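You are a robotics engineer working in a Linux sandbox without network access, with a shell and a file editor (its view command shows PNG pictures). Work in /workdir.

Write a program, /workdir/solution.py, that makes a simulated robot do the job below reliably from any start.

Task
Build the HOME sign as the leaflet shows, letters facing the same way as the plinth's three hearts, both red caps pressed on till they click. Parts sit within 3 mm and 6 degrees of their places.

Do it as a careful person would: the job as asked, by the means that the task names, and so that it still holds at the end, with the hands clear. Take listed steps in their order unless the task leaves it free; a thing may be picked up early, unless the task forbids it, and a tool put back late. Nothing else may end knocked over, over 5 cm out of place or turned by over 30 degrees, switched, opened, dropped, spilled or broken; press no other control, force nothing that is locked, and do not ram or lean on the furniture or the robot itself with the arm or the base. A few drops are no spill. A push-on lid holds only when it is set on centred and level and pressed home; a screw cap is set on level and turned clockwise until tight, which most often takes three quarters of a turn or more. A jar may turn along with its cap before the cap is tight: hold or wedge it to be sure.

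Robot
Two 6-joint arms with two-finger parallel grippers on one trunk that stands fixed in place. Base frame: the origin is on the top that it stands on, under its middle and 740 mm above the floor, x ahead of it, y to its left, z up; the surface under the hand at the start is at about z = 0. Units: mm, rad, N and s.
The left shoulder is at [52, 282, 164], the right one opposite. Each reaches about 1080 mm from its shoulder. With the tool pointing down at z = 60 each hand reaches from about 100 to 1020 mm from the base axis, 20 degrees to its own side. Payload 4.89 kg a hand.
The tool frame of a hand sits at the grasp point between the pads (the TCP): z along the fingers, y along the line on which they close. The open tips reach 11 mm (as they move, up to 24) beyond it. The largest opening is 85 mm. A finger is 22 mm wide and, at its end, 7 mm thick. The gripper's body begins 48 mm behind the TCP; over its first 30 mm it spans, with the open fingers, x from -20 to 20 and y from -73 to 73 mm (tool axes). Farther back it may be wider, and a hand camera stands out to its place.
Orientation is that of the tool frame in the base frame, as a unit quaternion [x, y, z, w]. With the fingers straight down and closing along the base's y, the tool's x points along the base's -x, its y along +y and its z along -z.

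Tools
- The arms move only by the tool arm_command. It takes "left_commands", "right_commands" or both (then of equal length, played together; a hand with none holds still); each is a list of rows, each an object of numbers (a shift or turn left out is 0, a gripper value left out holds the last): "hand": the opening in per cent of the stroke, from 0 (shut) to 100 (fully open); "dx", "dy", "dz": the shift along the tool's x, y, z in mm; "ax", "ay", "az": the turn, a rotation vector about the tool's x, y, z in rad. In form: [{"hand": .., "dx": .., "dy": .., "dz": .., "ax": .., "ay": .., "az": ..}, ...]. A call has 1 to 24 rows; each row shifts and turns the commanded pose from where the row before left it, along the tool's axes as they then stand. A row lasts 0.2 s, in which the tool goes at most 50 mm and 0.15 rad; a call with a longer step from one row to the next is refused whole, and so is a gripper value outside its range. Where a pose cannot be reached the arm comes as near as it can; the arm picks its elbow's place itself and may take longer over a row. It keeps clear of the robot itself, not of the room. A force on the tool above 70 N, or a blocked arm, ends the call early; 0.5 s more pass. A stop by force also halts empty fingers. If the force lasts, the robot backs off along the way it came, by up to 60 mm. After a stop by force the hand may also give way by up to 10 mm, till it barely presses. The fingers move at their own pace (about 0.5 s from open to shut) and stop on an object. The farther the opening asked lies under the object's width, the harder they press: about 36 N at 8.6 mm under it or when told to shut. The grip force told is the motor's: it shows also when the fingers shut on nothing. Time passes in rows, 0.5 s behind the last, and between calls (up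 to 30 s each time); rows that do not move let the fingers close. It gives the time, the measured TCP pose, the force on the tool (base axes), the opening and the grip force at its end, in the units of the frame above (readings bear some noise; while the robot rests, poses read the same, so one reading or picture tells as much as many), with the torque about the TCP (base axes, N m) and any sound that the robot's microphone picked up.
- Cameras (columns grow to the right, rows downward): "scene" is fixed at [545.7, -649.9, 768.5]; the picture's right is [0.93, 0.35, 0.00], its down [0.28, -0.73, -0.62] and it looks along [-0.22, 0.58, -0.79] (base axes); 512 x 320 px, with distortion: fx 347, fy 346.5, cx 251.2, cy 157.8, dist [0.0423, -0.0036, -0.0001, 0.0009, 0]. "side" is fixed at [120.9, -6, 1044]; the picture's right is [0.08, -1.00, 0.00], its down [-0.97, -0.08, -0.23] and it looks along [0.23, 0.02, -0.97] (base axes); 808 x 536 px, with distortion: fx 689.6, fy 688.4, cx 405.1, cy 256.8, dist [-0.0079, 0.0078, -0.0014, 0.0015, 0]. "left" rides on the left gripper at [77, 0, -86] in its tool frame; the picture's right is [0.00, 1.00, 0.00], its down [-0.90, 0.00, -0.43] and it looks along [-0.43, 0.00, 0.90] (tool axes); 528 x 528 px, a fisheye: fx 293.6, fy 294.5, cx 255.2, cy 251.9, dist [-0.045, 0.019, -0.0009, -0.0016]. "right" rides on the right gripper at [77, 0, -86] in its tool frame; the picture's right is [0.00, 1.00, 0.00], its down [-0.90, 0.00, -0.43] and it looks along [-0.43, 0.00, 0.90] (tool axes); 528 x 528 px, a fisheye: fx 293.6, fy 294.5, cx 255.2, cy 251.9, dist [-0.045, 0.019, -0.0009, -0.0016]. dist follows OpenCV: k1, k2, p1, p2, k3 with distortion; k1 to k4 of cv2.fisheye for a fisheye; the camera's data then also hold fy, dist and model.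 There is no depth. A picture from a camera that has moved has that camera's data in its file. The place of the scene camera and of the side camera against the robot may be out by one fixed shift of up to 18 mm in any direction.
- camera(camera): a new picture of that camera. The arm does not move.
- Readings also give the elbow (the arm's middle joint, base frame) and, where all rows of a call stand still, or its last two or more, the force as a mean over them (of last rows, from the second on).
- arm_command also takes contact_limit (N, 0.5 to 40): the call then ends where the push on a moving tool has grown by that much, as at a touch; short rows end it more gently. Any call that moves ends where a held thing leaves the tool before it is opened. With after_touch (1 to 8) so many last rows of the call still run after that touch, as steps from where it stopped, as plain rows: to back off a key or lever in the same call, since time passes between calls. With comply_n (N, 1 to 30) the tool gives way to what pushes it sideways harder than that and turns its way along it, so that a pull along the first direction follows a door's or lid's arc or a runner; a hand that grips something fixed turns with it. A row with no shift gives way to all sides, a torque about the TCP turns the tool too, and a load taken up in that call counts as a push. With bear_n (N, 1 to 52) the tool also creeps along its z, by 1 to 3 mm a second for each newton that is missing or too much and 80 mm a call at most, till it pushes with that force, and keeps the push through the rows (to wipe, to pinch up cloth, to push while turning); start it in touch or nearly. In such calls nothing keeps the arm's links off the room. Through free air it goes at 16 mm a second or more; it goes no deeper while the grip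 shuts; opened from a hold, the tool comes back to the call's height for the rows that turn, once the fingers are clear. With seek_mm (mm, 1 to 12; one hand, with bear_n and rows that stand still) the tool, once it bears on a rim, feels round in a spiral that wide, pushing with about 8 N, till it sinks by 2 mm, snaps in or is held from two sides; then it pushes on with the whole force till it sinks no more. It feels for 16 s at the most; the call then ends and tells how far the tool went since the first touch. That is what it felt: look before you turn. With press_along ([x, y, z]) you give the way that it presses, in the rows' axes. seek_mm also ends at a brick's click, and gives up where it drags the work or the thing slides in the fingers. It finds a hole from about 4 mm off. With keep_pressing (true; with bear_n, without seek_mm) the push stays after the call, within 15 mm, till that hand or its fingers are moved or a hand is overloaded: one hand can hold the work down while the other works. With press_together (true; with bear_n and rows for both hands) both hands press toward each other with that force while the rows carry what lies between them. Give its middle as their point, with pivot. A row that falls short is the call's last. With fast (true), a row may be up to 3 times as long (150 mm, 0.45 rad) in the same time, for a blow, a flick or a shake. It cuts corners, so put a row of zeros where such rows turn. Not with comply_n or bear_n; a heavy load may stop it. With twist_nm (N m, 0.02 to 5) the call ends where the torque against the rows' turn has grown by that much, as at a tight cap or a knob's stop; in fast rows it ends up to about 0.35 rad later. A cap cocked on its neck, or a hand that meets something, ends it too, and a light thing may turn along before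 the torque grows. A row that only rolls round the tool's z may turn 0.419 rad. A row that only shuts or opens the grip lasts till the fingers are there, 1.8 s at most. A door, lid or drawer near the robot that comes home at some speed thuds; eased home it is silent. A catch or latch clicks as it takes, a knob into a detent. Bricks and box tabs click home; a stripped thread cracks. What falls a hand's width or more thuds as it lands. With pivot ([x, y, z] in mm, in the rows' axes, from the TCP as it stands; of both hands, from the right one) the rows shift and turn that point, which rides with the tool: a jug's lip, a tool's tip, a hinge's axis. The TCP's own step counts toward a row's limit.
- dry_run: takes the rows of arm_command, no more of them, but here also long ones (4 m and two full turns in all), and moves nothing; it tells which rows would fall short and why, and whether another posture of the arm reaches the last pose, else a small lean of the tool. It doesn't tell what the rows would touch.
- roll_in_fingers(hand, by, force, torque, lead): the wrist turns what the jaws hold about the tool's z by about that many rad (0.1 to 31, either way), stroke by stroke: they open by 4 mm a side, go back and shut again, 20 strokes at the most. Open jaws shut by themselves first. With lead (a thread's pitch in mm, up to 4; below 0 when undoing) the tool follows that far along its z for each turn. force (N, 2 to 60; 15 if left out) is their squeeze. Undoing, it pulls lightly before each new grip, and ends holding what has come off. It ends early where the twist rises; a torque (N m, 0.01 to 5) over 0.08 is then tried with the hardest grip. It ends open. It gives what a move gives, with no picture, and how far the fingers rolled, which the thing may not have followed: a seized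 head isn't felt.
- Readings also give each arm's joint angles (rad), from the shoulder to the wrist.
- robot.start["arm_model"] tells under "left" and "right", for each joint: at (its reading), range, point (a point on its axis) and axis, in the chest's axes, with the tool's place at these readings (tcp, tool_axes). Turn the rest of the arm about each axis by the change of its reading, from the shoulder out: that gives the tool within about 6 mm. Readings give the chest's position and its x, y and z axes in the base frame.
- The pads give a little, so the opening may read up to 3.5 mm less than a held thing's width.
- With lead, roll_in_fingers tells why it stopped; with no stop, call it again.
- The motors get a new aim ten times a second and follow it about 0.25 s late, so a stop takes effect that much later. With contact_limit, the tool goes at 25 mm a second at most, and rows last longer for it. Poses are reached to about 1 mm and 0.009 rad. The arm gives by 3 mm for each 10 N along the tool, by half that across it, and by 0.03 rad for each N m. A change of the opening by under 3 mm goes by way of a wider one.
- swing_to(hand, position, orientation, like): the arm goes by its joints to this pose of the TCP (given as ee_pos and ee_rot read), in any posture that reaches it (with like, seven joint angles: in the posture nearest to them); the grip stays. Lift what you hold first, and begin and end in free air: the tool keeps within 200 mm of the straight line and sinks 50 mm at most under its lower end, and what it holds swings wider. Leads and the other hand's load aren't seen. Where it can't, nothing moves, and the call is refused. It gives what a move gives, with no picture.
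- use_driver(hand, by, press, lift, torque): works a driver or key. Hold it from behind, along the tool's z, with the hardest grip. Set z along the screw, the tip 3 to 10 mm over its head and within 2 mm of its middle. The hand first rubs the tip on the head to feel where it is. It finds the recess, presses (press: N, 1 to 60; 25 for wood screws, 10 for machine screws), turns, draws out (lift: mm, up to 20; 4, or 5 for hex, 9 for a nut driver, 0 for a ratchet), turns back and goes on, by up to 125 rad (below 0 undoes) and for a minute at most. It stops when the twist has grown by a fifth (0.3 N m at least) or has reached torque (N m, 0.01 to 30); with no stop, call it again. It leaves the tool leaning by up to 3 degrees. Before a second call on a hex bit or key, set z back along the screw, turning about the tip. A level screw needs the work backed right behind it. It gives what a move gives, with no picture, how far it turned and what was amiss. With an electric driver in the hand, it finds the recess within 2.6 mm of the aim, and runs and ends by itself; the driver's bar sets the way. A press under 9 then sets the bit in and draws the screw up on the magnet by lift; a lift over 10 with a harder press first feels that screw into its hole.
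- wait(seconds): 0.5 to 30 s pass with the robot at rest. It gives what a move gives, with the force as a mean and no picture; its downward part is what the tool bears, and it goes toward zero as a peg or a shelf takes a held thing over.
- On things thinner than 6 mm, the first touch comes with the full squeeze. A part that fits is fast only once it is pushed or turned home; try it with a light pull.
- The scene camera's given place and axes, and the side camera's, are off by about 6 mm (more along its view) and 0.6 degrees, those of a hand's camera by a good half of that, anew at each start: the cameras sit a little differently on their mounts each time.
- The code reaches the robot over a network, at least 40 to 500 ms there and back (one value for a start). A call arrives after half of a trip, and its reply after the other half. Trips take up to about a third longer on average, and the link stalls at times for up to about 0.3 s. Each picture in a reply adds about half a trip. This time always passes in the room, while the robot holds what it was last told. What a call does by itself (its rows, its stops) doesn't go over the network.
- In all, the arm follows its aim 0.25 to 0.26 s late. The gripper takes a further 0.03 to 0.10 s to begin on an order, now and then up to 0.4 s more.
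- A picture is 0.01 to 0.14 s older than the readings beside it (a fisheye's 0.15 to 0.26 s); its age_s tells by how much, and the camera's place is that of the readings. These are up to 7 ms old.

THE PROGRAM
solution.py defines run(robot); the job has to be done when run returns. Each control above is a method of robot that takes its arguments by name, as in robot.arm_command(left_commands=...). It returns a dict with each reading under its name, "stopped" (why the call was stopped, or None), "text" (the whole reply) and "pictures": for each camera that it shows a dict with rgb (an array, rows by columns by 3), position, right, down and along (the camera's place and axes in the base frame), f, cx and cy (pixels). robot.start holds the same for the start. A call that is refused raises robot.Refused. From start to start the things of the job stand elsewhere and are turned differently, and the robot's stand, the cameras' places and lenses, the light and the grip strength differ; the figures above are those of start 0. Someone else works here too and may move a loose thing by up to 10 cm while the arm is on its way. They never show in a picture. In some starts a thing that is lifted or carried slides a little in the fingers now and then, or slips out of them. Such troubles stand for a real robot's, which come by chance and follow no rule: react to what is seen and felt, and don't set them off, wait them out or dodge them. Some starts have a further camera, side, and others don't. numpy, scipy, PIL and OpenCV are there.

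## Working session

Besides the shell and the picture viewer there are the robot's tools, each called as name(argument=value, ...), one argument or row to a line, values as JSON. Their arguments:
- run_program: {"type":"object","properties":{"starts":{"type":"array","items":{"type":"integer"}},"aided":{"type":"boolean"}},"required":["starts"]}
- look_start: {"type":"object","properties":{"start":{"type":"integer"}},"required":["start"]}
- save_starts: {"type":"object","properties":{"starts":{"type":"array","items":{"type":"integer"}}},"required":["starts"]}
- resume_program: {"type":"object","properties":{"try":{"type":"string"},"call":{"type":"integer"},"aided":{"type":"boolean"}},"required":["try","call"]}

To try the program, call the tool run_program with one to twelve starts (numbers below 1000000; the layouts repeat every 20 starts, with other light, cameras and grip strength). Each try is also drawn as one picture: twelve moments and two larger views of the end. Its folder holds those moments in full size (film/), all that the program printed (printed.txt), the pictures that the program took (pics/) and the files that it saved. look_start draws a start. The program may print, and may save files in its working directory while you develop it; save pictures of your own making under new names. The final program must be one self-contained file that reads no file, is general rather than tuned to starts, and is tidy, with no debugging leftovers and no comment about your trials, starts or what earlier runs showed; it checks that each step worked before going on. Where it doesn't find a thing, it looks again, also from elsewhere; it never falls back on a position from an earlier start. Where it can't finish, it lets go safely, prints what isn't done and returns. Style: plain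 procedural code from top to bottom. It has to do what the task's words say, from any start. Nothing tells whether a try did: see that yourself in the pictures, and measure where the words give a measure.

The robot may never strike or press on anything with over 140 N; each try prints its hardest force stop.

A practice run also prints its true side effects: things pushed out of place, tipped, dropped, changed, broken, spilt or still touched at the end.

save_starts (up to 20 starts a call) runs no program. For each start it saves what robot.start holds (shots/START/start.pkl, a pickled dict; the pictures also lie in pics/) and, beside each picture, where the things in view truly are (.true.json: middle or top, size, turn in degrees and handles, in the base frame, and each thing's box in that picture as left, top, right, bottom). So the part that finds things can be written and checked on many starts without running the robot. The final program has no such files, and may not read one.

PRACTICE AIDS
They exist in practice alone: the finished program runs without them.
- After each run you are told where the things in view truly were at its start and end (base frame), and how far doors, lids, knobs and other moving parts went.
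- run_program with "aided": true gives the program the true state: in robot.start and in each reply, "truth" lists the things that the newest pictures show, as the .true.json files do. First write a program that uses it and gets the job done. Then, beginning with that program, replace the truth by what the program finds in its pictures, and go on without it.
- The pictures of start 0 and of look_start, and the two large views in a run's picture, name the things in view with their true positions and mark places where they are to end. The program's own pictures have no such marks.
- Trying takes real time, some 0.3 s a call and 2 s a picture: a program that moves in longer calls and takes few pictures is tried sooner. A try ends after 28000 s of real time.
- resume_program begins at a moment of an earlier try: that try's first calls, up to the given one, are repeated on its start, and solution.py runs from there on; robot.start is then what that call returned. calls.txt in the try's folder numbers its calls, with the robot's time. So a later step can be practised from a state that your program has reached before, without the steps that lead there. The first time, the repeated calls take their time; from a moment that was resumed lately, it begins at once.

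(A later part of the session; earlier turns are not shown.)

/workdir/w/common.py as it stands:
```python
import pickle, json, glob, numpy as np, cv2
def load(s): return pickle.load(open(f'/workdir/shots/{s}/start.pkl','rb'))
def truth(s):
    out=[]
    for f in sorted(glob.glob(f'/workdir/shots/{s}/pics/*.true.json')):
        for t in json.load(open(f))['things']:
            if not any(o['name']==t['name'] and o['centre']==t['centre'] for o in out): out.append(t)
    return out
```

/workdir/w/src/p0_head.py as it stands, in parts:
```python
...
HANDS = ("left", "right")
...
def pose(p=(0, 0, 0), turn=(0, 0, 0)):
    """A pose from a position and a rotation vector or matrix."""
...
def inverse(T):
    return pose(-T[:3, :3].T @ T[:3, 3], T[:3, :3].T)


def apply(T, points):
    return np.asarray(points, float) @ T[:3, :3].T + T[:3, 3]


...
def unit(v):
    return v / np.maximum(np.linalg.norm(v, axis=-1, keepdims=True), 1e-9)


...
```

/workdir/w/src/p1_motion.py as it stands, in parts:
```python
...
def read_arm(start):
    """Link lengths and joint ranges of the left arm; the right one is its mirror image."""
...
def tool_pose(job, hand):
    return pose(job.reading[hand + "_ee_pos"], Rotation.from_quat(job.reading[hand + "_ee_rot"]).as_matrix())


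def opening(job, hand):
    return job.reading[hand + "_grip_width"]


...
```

View /workdir/w/a.png

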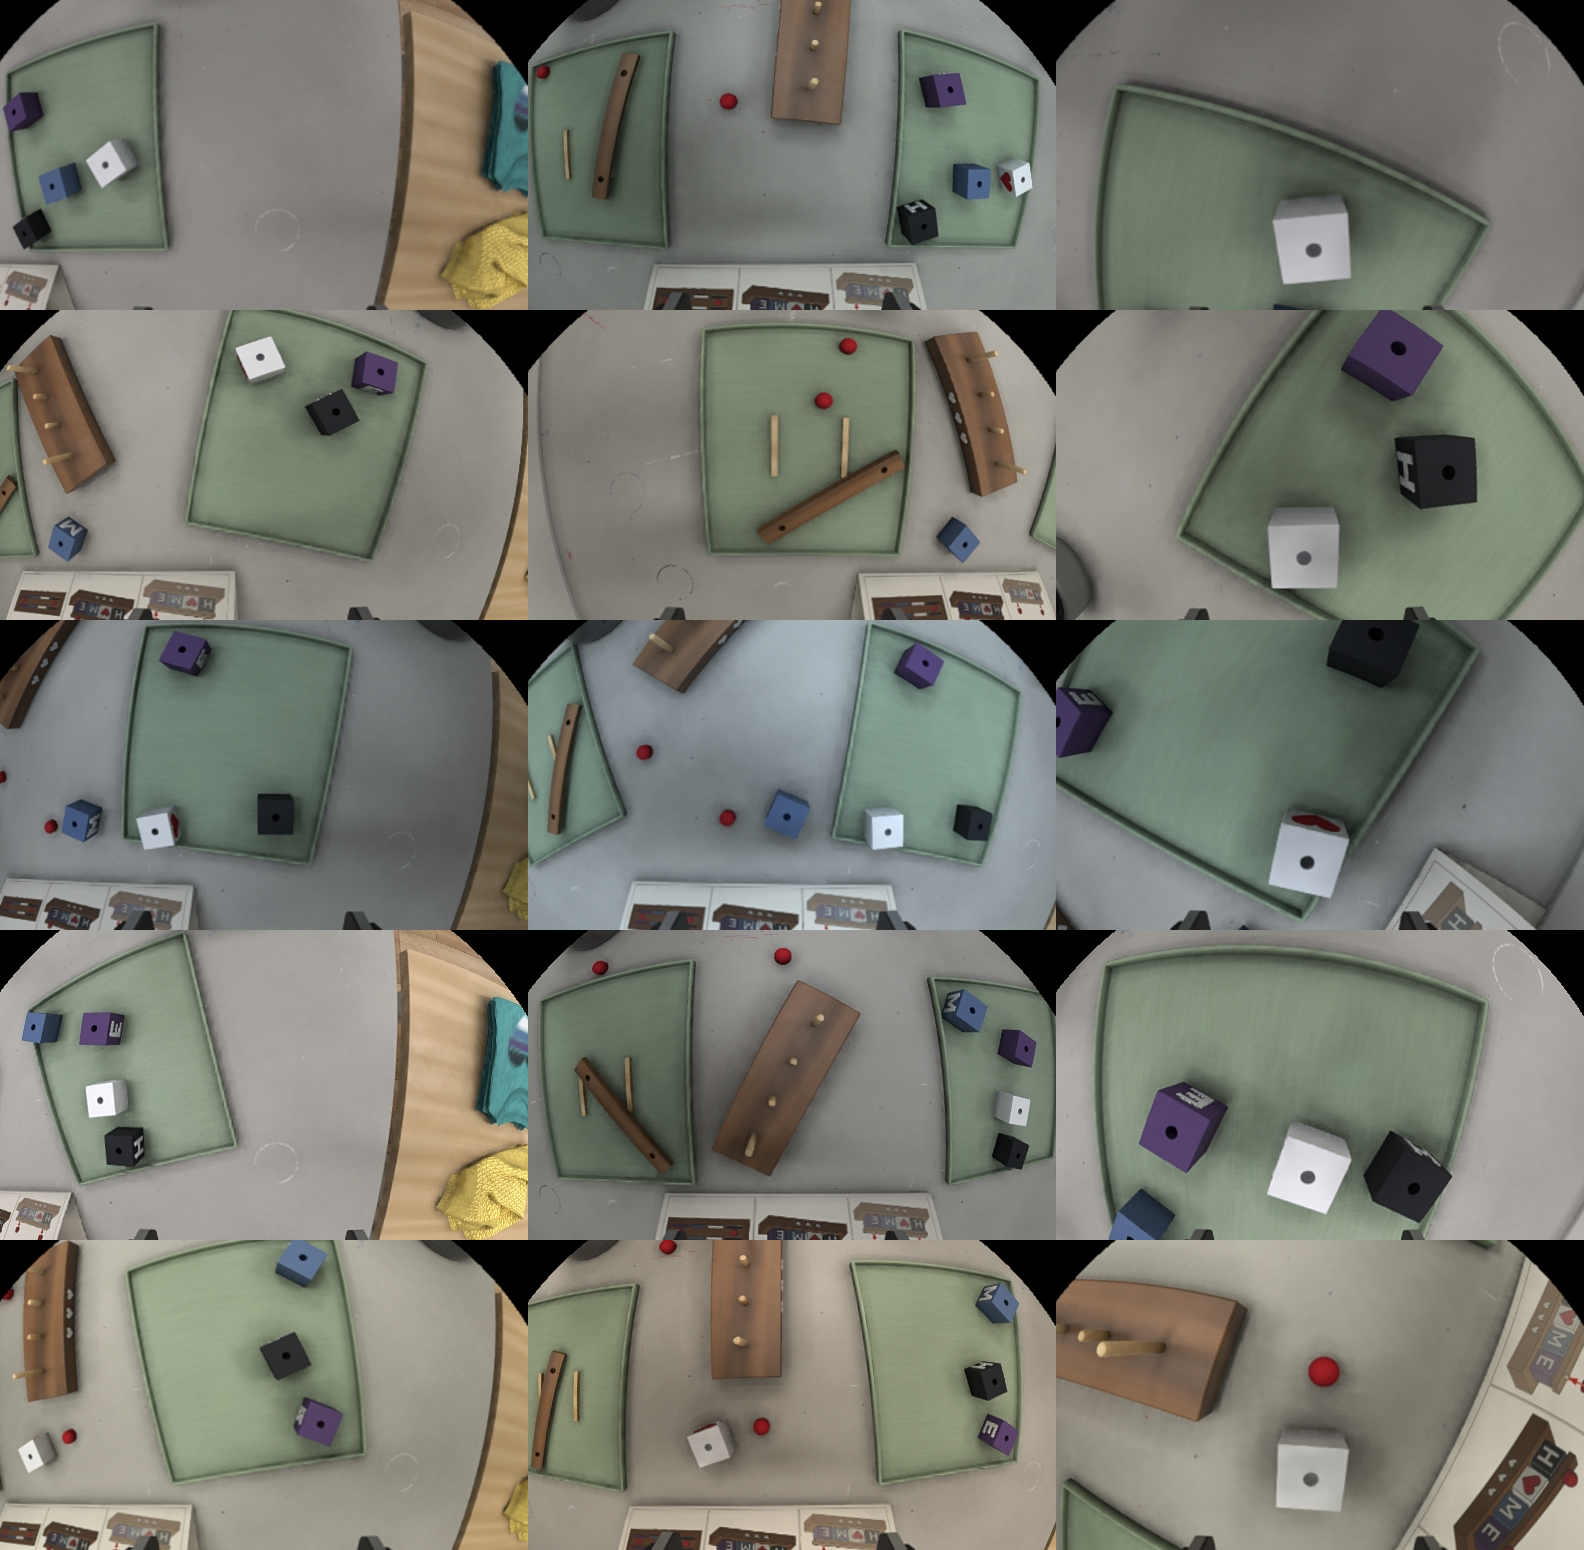

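```bash
cd /workdir; cat > w/src/p2_shapes.py <<'E'

# ---------------------------------------------------------------- the kit

BLOCKS = {"H block": -78.0, "heart block": -26.0, "M block": 26.0, "E block": 78.0}   # dowel's x on the plinth
CAPS = ("first cap", "second cap")
TRAYS = ("first tray", "second tray")
COLOUR = {"plinth": "brown", "H block": "black", "heart block": "white", "M block": "blue", "E block": "purple",
          "rail": "brown", "first cap": "red", "second cap": "red", "first tray": "green", "second tray": "green"}
HALF = {"plinth": (120, 42.5, 15), "block": (22, 22, 22), "rail": (108, 13, 6), "cap": (11, 11, 10.5),
        "tray": (140, 160, 8)}
HALF = {kind: np.array(half, float) for kind, half in HALF.items()}
REST_HEIGHT = {"plinth": 19.0, "block": 24.5, "rail": 15.0, "cap": 13.0, "tray": 8.0}   # of the middle, roughly
EDGE_RADIUS = {"plinth": 1.2, "block": 0.8, "rail": 0.7, "tray": 1.0}
HOLES = {"block": [(0.0, 4.75)], "rail": [(-78.0, 4.95), (78.0, 4.95)]}   # x and radius
DOWEL_RADIUS = 4.0
TRAY_FLOOR = 5.0
LEAFLET_WIDTH, LEAFLET_LENGTH, LEAFLET_SLOPE = 420.0, 322.0, np.radians(55)
CAMERA_MOUNT = pose((77, 0, -86), [[0, -0.9026, -0.4305], [1, 0, 0], [0, -0.4305, 0.9026]])
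CORNERS = np.array(list(itertools.product((-1, 1), repeat=3)), float)


def kind_of(name):
    return name.split()[-1]


def dowel_tip(x):
    """Height of a dowel's tip over the plinth's middle: the outer two are long."""
    return 80.0 if abs(x) > 50 else 45.0


def box(T, low, high):
    """A box between two corners given in the frame T, as its pose and half size."""
    low, high = np.array(low, float), np.array(high, float)
    return T @ pose((low + high) / 2), np.abs(high - low) / 2


def solids(name, T):
    """A thing as a list of boxes."""
    kind = kind_of(name)
    if kind == "leaflet":
        depth, half = LEAFLET_LENGTH * np.cos(LEAFLET_SLOPE), LEAFLET_WIDTH / 2
        return [box(T @ pose(turn=-LEAFLET_SLOPE * Y), (0, -half, -150), (LEAFLET_LENGTH, half, 0)),
                box(T, (depth + 15, -1500, 0), (depth + 300, 1500, 1500))]   # the wall behind it
    hx, hy, hz = HALF[kind]
    if kind == "tray":
        return [box(T, (-hx, -hy, -hz), (hx, hy, TRAY_FLOOR - hz))] \
            + [box(T, (s * hx, -hy, -hz), (s * (hx - 6), hy, hz)) for s in (-1, 1)] \
            + [box(T, (-hx, s * hy, -hz), (hx, s * (hy - 6), hz)) for s in (-1, 1)]
    boxes = [(T, HALF[kind])]
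    if kind == "plinth":
        r = DOWEL_RADIUS
        boxes += [box(T, (x - r, -r, hz), (x + r, r, dowel_tip(x))) for x in BLOCKS.values()]
    return boxes


def finger_reach(width):
    """How far the fingertips stand out beyond the TCP: they swing on links as they close."""
    return np.sqrt(57.15 ** 2 - (width / 2 - 4.9) ** 2) - 32.3


def finger_solids(T, width):
    """The fingers and the gripper's front as boxes."""
    y, tip = width / 2, finger_reach(width)
    boxes = [box(T, (-20, -73, -78), (20, 73, -48))]
    for s in (-1, 1):
        boxes += [box(T, (-11, s * y, tip - 38), (11, s * (y + 7.5), tip)),
                  box(T, (-11, s * (y + 7), tip - 38), (11, s * (y + 14), tip - 13)),
                  box(T, (-19, s * (y - 2), -48), (19, s * (y + 31), tip - 40))]
    return boxes


def hand_solids(T, width):
    """The whole hand as boxes: fingers, body, camera and the case on the far side."""
    return finger_solids(T, width) + [box(T, (-42, -45, -245), (42, 45, -70)), box(T, (40, -24, -130), (104, 24, -66)),
                                      box(T, (-85, -30, -150), (-40, 30, -80))]


def stacked(boxes):
    poses = np.array([T for T, _ in boxes])
    return poses[:, :3, :3], poses[:, :3, 3], np.array([half for _, half in boxes])


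def behind(eye, points, boxes, grow):
    """Which points the boxes hide from the eye."""
    R, centre, half = stacked(boxes)
    start = (eye - centre)[:, None] @ R
    way = (points - eye)[None] @ R
    way = np.where(np.abs(way) < 1e-9, 1e-9, way)
    reach = (half[:, None] + grow) * np.sign(way)
    enter, leave = ((-reach - start) / way).max(2), ((reach - start) / way).min(2)
    return np.any((enter < leave) & (enter < 1) & (leave > 0), axis=0)


def distance_to(points, boxes):
    """For each point the distance to the nearest box, negative inside."""
    R, centre, half = stacked(boxes)
    out = np.abs((points[None] - centre[:, None]) @ R) - half[:, None]
    return (np.linalg.norm(np.maximum(out, 0), axis=2) + np.minimum(out.max(2), 0)).min(0)


def circle(angles):
    return np.stack([np.cos(angles), np.sin(angles), 0 * angles], axis=1)


def cap_surface():
    rise = np.linspace(0, np.pi / 2, 10)
    profile = [(10.8, -10.5)] + list(zip(10.9 * np.cos(rise), 0.5 + 9.7 * np.sin(rise)))
    return np.vstack([r * circle(np.linspace(0, 2 * np.pi, 36, endpoint=False)) + z * Z for r, z in profile])


CAP_SURFACE = cap_surface()


def cap_outline(eye):
    ahead = unit(-eye)
    aside = unit(np.cross(ahead, X if abs(ahead[0]) < 0.8 else Y))
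    rays = CAP_SURFACE - eye
    flat = np.stack([rays @ aside, rays @ np.cross(ahead, aside)], axis=1) / (rays @ ahead)[:, None]
    hull = cv2.convexHull((1000 * flat).astype(np.float32), returnPoints=False)[:, 0]
    hull = np.append(hull, hull[0])
    length = np.append(0, np.cumsum(np.linalg.norm(np.diff(flat[hull], axis=0), axis=1)))
    at = np.linspace(0, length[-1], 48, endpoint=False)
    points = np.stack([np.interp(at, length, c) for c in CAP_SURFACE[hull].T], axis=1)
    return [(points, np.roll(points, -1, 0) - np.roll(points, 1, 0), True)]


def box_outline(half, radius, eye, spacing):
    parts = []
    for along in range(3):
        a, b, c = np.roll(np.eye(3), -along, axis=0)
        steps = np.linspace(-1, 1, max(2, int(2 * half[along] / spacing))) * (half[along] - 3)
        for m, n in itertools.product((b, -b), (c, -c)):
            middle = (m + n) * (half - radius)
            sight = unit(eye - middle)
            facing = [(unit(eye - normal * half) @ normal, 2 * np.abs(other) @ half) for normal, other in ((m, n), (n, m))]
            seen = [cosine > 0 for cosine, _ in facing]
            if all(seen) and min(cosine * depth for cosine, depth in facing) > 0.014 * np.linalg.norm(eye):
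                out = unit(m + n)
            elif any(seen) and not all(seen):
                out = unit(np.cross(a, sight))
                out = out * np.sign(out @ (m + n))
            else:
                continue
            parts.append((middle + radius * out + steps[:, None] * a, np.tile(a, (len(steps), 1)), not all(seen)))
    return parts


def outline(kind, eye):
    """The edges of a thing as seen from the eye, in the thing's frame: points, directions, and which are its contour."""
    half = HALF[kind]
    if kind == "cap":
        parts = cap_outline(eye)
    else:
        parts = box_outline(half, EDGE_RADIUS[kind], eye, {"block": 3, "tray": 10}.get(kind, 5))
    if abs(eye[2]) - half[2] > 0.35 * np.linalg.norm(eye):
        ring = circle(np.linspace(0, 2 * np.pi, 16, endpoint=False))
        for x, radius in HOLES.get(kind, []):
            parts.append((radius * ring + (x, 0, np.sign(eye[2]) * half[2]), np.cross(Z, ring), False))
    if kind == "plinth":
        for x in BLOCKS.values():
            away = unit((x * X - eye) * (1, 1, 0))
            heights = np.arange(dowel_tip(x) - 4, half[2] + 6, -4)
            for side in (np.cross(Z, away), np.cross(away, Z)):
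                parts.append((x * X + DOWEL_RADIUS * side + heights[:, None] * Z, np.tile(Z, (len(heights), 1)), False))
            rim = circle(np.arctan2(away[1], away[0]) + np.linspace(-0.9, 0.9, 7))
            parts.append((3.3 * rim + (x, 0, dowel_tip(x)), np.cross(Z, rim), False))
    return (np.vstack([p[0] for p in parts]), unit(np.vstack([p[1] for p in parts])),
            np.concatenate([np.full(len(p[0]), p[2]) for p in parts]))

E
cat > w/src/p3_view.py <<'E'

# ---------------------------------------------------------------- pictures

def make_view(job, hand, picture):
    given = pose(picture["position"], np.column_stack([picture["right"], picture["down"], picture["along"]]))
    given[:3, :3] = Rotation.from_matrix(given[:3, :3]).as_matrix()
    rgb = cv2.GaussianBlur(np.asarray(picture["rgb"], np.float32), (0, 0), 0.6)
    if hand not in job.white:
        job.white[hand] = white_balance(rgb)
    lit = cv2.erode((cv2.blur(rgb.max(2), (5, 5)) > 1.5).astype(np.uint8), np.ones((9, 9), np.uint8))
    lit = cv2.fillConvexPoly(np.zeros_like(lit), cv2.convexHull(cv2.findNonZero(lit)), 1)
    rgb = rgb / job.white[hand]
    level = np.median(rgb[:rgb.shape[0] // 2, :, 1][lit[:rgb.shape[0] // 2] > 0])
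    return SimpleNamespace(hand=hand, given=given, rgb=rgb * np.float32(140 / level), lit=lit, lens=picture,
                           tool=tool_pose(job, hand), width=opening(job, hand), maps={})


def white_balance(rgb):
    """The colour cast of a picture that shows mostly the grey table."""
    pixels = rgb[:rgb.shape[0] // 2:3, ::3].reshape(-1, 3)
    pixels = pixels[(pixels.min(1) > 40) & (pixels.max(1) < 245)]
    tint = np.log(pixels[:, [0, 2]] / pixels[:, [1]])
    tint = tint[(np.abs(tint[:, 0] - tint[:, 1]) < 0.4) & (np.abs(tint.sum(1)) < 0.5)]
    tint = tint[tint.sum(1) > np.percentile(tint.sum(1), 85) - 0.15]   # leaves out the green trays
    red, blue = np.exp(np.median(tint, axis=0))
    return np.array([red, 1, blue], np.float32)


def camera_pose(job, view):
    return view.given @ job.mount[view.hand]


def project(lens, camera, points):
    """Pixels of points in a fisheye picture."""
    local = (points - camera[:3, 3]) @ camera[:3, :3]
    off_axis = np.maximum(np.hypot(local[..., 0], local[..., 1]), 1e-9)
    angle = np.minimum(np.arctan2(off_axis, local[..., 2]), 1.5)
    scale = angle * np.polyval([*lens["dist"][3::-1], 1], angle * angle) / off_axis
    return np.stack([lens["f"] * scale * local[..., 0] + lens["cx"], lens["fy"] * scale * local[..., 1] + lens["cy"]], -1)


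def sample(image, pixels, method=cv2.INTER_LINEAR):
    return cv2.remap(image, pixels.astype(np.float32), None, method)


def visible(job, view, points, name=None, grow=1.5):
    """Which points show in the picture: inside it, and not behind the fingers or a known thing other than name."""
    camera = camera_pose(job, view)
    boxes = finger_solids(view.tool, view.width)
    for other, T in job.things.items():
        if other != name and kind_of(other) != "tray":
            boxes += solids(other, T)[:1 if other == "leaflet" or job.on_plinth(name) else None]
    inside = sample(view.lit, project(view.lens, camera, points)[None], cv2.INTER_NEAREST)[0] > 0
    return inside & ~behind(camera[:3, 3], points, boxes, grow)


def tints(rgb):
    """Redness and blueness against green, and brightness, all as logarithms."""
    logs = np.log(np.maximum(rgb, 0) + 8)
    return logs[..., 0] - logs[..., 1], logs[..., 2] - logs[..., 1], logs.max(-1) - np.log(148)

E
cat > w/dev.py <<'E'
import sys, pickle, glob, time, re
import numpy as np, cv2
np.set_printoptions(suppress=True,linewidth=200,precision=2)
src=''.join(open(f).read() for f in sorted(glob.glob('/workdir/w/src/p*.py')))
open('/workdir/w/sol.py','w').write(src)
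from sol import *
from common import load, truth
def fake_job():
    j=SimpleNamespace(white={},mount={h:np.eye(4) for h in HANDS},things={},placed=[],held=None,on_plinth=lambda n:False,arm=read_arm(load(0)))
    return j
def view_of(job,s):
    T=s['T'] if 'T' in s else pose(*s['pose']); h=s['h']; w=s['w'] if 'w' in s else s['st'][h+'_grip_width']
    job.reading={h+'_ee_pos':T[:3,3],h+'_ee_rot':Rotation.from_matrix(T[:3,:3]).as_quat(),h+'_grip_width':w}
    return make_view(job,h,s['pic'])
NAMES={'sign plinth':'plinth','black letter block':'H block','white letter block':'heart block','blue letter block':'M block','purple letter block':'E block','sign rail':'rail','letter tray':'first tray','rail tray':'second tray','sign leaflet':'leaflet'}
def true_things(tr):
    out={}
    for t in tr:
        n=NAMES.get(t['name'])
        if t['name']=='red dowel cap':
            if any(np.allclose(out[c][:2,3],t['centre'][:2]) for c in CAPS if c in out): continue
            n=CAPS[CAPS[0] in out]
        if n is None: continue
        T=pose(t['centre'],np.radians(t['yaw'])*Z)
        if n=='plinth': T[2,3]=19
        if n=='leaflet': T=pose((*t['centre'][:2],0),(np.radians(t['yaw'])+np.pi/2)*Z)@pose((-96.5,0,0))
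        out[n]=T
    return out
def draw(job,v,things,k=2,im=None):
    im=cv2.resize(np.clip(v.rgb[...,::-1],0,255).astype(np.uint8),None,fx=k,fy=k,interpolation=cv2.INTER_CUBIC)
    cam=camera_pose(job,v)
    def dots(P,col):
        for u in project(v.lens,cam,P):
            if abs(u).max()<2000: cv2.circle(im,(int((u[0]*k+(k-1)/2)*16),int((u[1]*k+(k-1)/2)*16)),14,col,-1,cv2.LINE_AA,4)
    for n,T in things.items():
        if n=='boxes':
            for B,h in T:
                for a,b in itertools.combinations(CORNERS,2):
                    if (a!=b).sum()==1: dots(apply(B,h*(a+np.linspace(0,1,25)[:,None]*(b-a))),(255,255,0))
            continue
        if n=='leaflet':
            dots(apply(T,np.linspace(-210,210,60)[:,None]*Y),(0,255,255))
            for s in(-210,210): dots(apply(T@pose(turn=-LEAFLET_SLOPE*Y),np.linspace(0,LEAFLET_LENGTH,40)[:,None]*X+s*Y),(0,255,255))
            continue
        P=apply(T,outline(kind_of(n),apply(inverse(T),cam[:3,3]))[0]); ok=visible(job,v,P,n)
        dots(P[ok],(0,255,0)); dots(P[~ok],(255,0,255))
    return im
def sheet(ims,cols,f='a.png'):
    h=max(i.shape[0] for i in ims); w=max(i.shape[1] for i in ims)
    ims=[np.pad(i,((0,h-i.shape[0]),(0,w-i.shape[1]),(0,0))) for i in ims]
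    ims+=[ims[0]*0]*(-len(ims)%cols)
    cv2.imwrite('/workdir/w/'+f,np.vstack([np.hstack(ims[i:i+cols]) for i in range(0,len(ims),cols)]))
E
cd w; cat > t1.py <<'E'
from dev import *
data={}
def use(job,v,TT):
    job.things=TT; cam=camera_pose(job,v)
    for n,T in TT.items():
        if n=='leaflet': continue
        h=HALF[kind_of(n)]
        pts={'top':np.array([[.55,.55,1],[-.55,.55,1],[.55,-.55,1],[-.55,-.55,1]])*h}
        if 'cap' in n: pts={'top':np.array([[0,0,3.]])}
        if n=='rail': pts={'top':np.array([[-30,0,3.],[30,0,3],[0,0,3]])}
        if 'tray' in n: pts={'top':np.array([[.6,.6,-.4],[-.6,.6,-.4],[.6,-.6,-.4],[-.6,-.6,-.4]])*h,'out':np.array([[1.15,.6,-1],[-1.15,.6,-1]])*h}
        if 'block' in n or n=='plinth':
            e=apply(inverse(T),cam[:3,3]); pts['side']=np.array([d*h for d in (X,-X,Y) if unit(e-d*h)@d>.4]).reshape(-1,3)
        for k,p in pts.items():
            if not len(p): continue
            P=apply(T,p); ok=visible(job,v,P,n,6); c=sample(v.rgb,project(v.lens,cam,P)[None])[0][ok]
            if len(c): data.setdefault((COLOUR[n],kind_of(n),k),[]).append(np.stack(tints(c),1))
for s in (23,25,31,33,37):
    S=pickle.load(open(f'../runs/007_start{s}/shots.pkl','rb')); job=fake_job(); TT=true_things(sum([x['truth'] for x in S[:4]],[]))
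    for x in S: use(job,view_of(job,x),TT)
    print(job.white)
for s in range(20):
    d=load(s); job=fake_job(); job.reading=d
    for h in HANDS: use(job,make_view(job,h,d['pictures'][h]),true_things(truth(s)))
for k,v in sorted(data.items()):
    v=np.vstack(v); print(k,len(v),*np.percentile(v,[2,50,98],axis=0).T)
S=pickle.load(open('../runs/005_start0/shots.pkl','rb')); job=fake_job(); ims=[]
job.mount['right']=pose((2.54,.42,-1.53),(-.0025,.0069,.0053)); job.white={h:np.ones(3,np.float32) for h in HANDS}
for x in [pickle.load(open('../runs/004_start0/shots.pkl','rb'))[9]]+[x for x in S if x['tag'] in('rail at','cap lift')][:2]:
    v=view_of(job,x); v.rgb=255*(v.rgb/255).clip(0)**.5; ims.append(draw(job,v,{'boxes':finger_solids(v.tool,v.width)},k=1.5)[390:])
S=pickle.load(open('../runs/007_start25/shots.pkl','rb')); job=fake_job(); TT=true_things(sum([x['truth'] for x in S[:4]],[])); job.things=TT
ims.append(draw(job,view_of(job,S[3]),TT,k=1.5)[:600])
sheet(ims,2)
E
python3 t1.py
```

```text
{'left': array([1.02, 1.  , 0.98], dtype=float32), 'right': array([0.97, 1.  , 0.97], dtype=float32)}
{'left': array([1.02, 1.  , 0.95], dtype=float32), 'right': array([1.02, 1.  , 0.94], dtype=float32)}
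{'left': array([0.97, 1.  , 1.  ], dtype=float32), 'right': array([0.93, 1.  , 1.03], dtype=float32)}
{'left': array([1.02, 1.  , 0.98], dtype=float32), 'right': array([1.  , 1.  , 0.97], dtype=float32)}
{'left': array([1.03, 1.  , 0.92], dtype=float32), 'right': array([1.06, 1.  , 0.9 ], dtype=float32)}
('black', 'block', 'side') 32 [-0.12 -0.06 -0.01] [-0.07  0.04  0.09] [-1.98 -1.66 -1.45]
('black', 'block', 'top') 246 [-0.09 -0.03 -0.01] [-0.01  0.09  0.13] [-1.27 -1.03 -0.81]
('blue', 'block', 'side') 37 [-0.26 -0.22 -0.17] [0.23 0.26 0.3 ] [-0.81 -0.61 -0.43]
('blue', 'block', 'top') 277 [-0.22 -0.2  -0.16] [0.18 0.31 0.34] [-0.32  0.04  0.27]
('brown', 'plinth', 'side') 17 [0.12 0.2  0.24] [-0.22 -0.16 -0.09] [-1.01 -0.83 -0.61]
('brown', 'plinth', 'top') 295 [0.16 0.23 0.28] [-0.26 -0.19 -0.09] [-0.45 -0.1   0.14]
('brown', 'rail', 'top') 148 [0.2  0.26 0.29] [-0.31 -0.24 -0.14] [-0.38 -0.16  0.06]
('green', 'tray', 'out') 234 [-0.02 -0.    0.01] [-0.02  0.    0.02] [-0.21  0.05  0.28]
('green', 'tray', 'top') 311 [-0.12 -0.11 -0.1 ] [-0.13 -0.11 -0.09] [-0.24  0.04  0.25]
('purple', 'block', 'side') 36 [0.17 0.2  0.24] [0.37 0.44 0.5 ] [-1.22 -0.92 -0.62]
('purple', 'block', 'top') 235 [0.05 0.22 0.25] [0.16 0.48 0.52] [-0.52 -0.25 -0.  ]
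('red', 'cap', 'top') 115 [1.08 1.35 1.44] [0.12 0.21 0.25] [-0.4   0.07  0.43]
('white', 'block', 'side') 34 [-0.06 -0.05  0.01] [-0.01  0.02  0.04] [-0.29 -0.02  0.33]
('white', 'block', 'top') 263 [-0.03 -0.02 -0.  ] [-0.03  0.05  0.07] [0.2  0.48 0.74]
```

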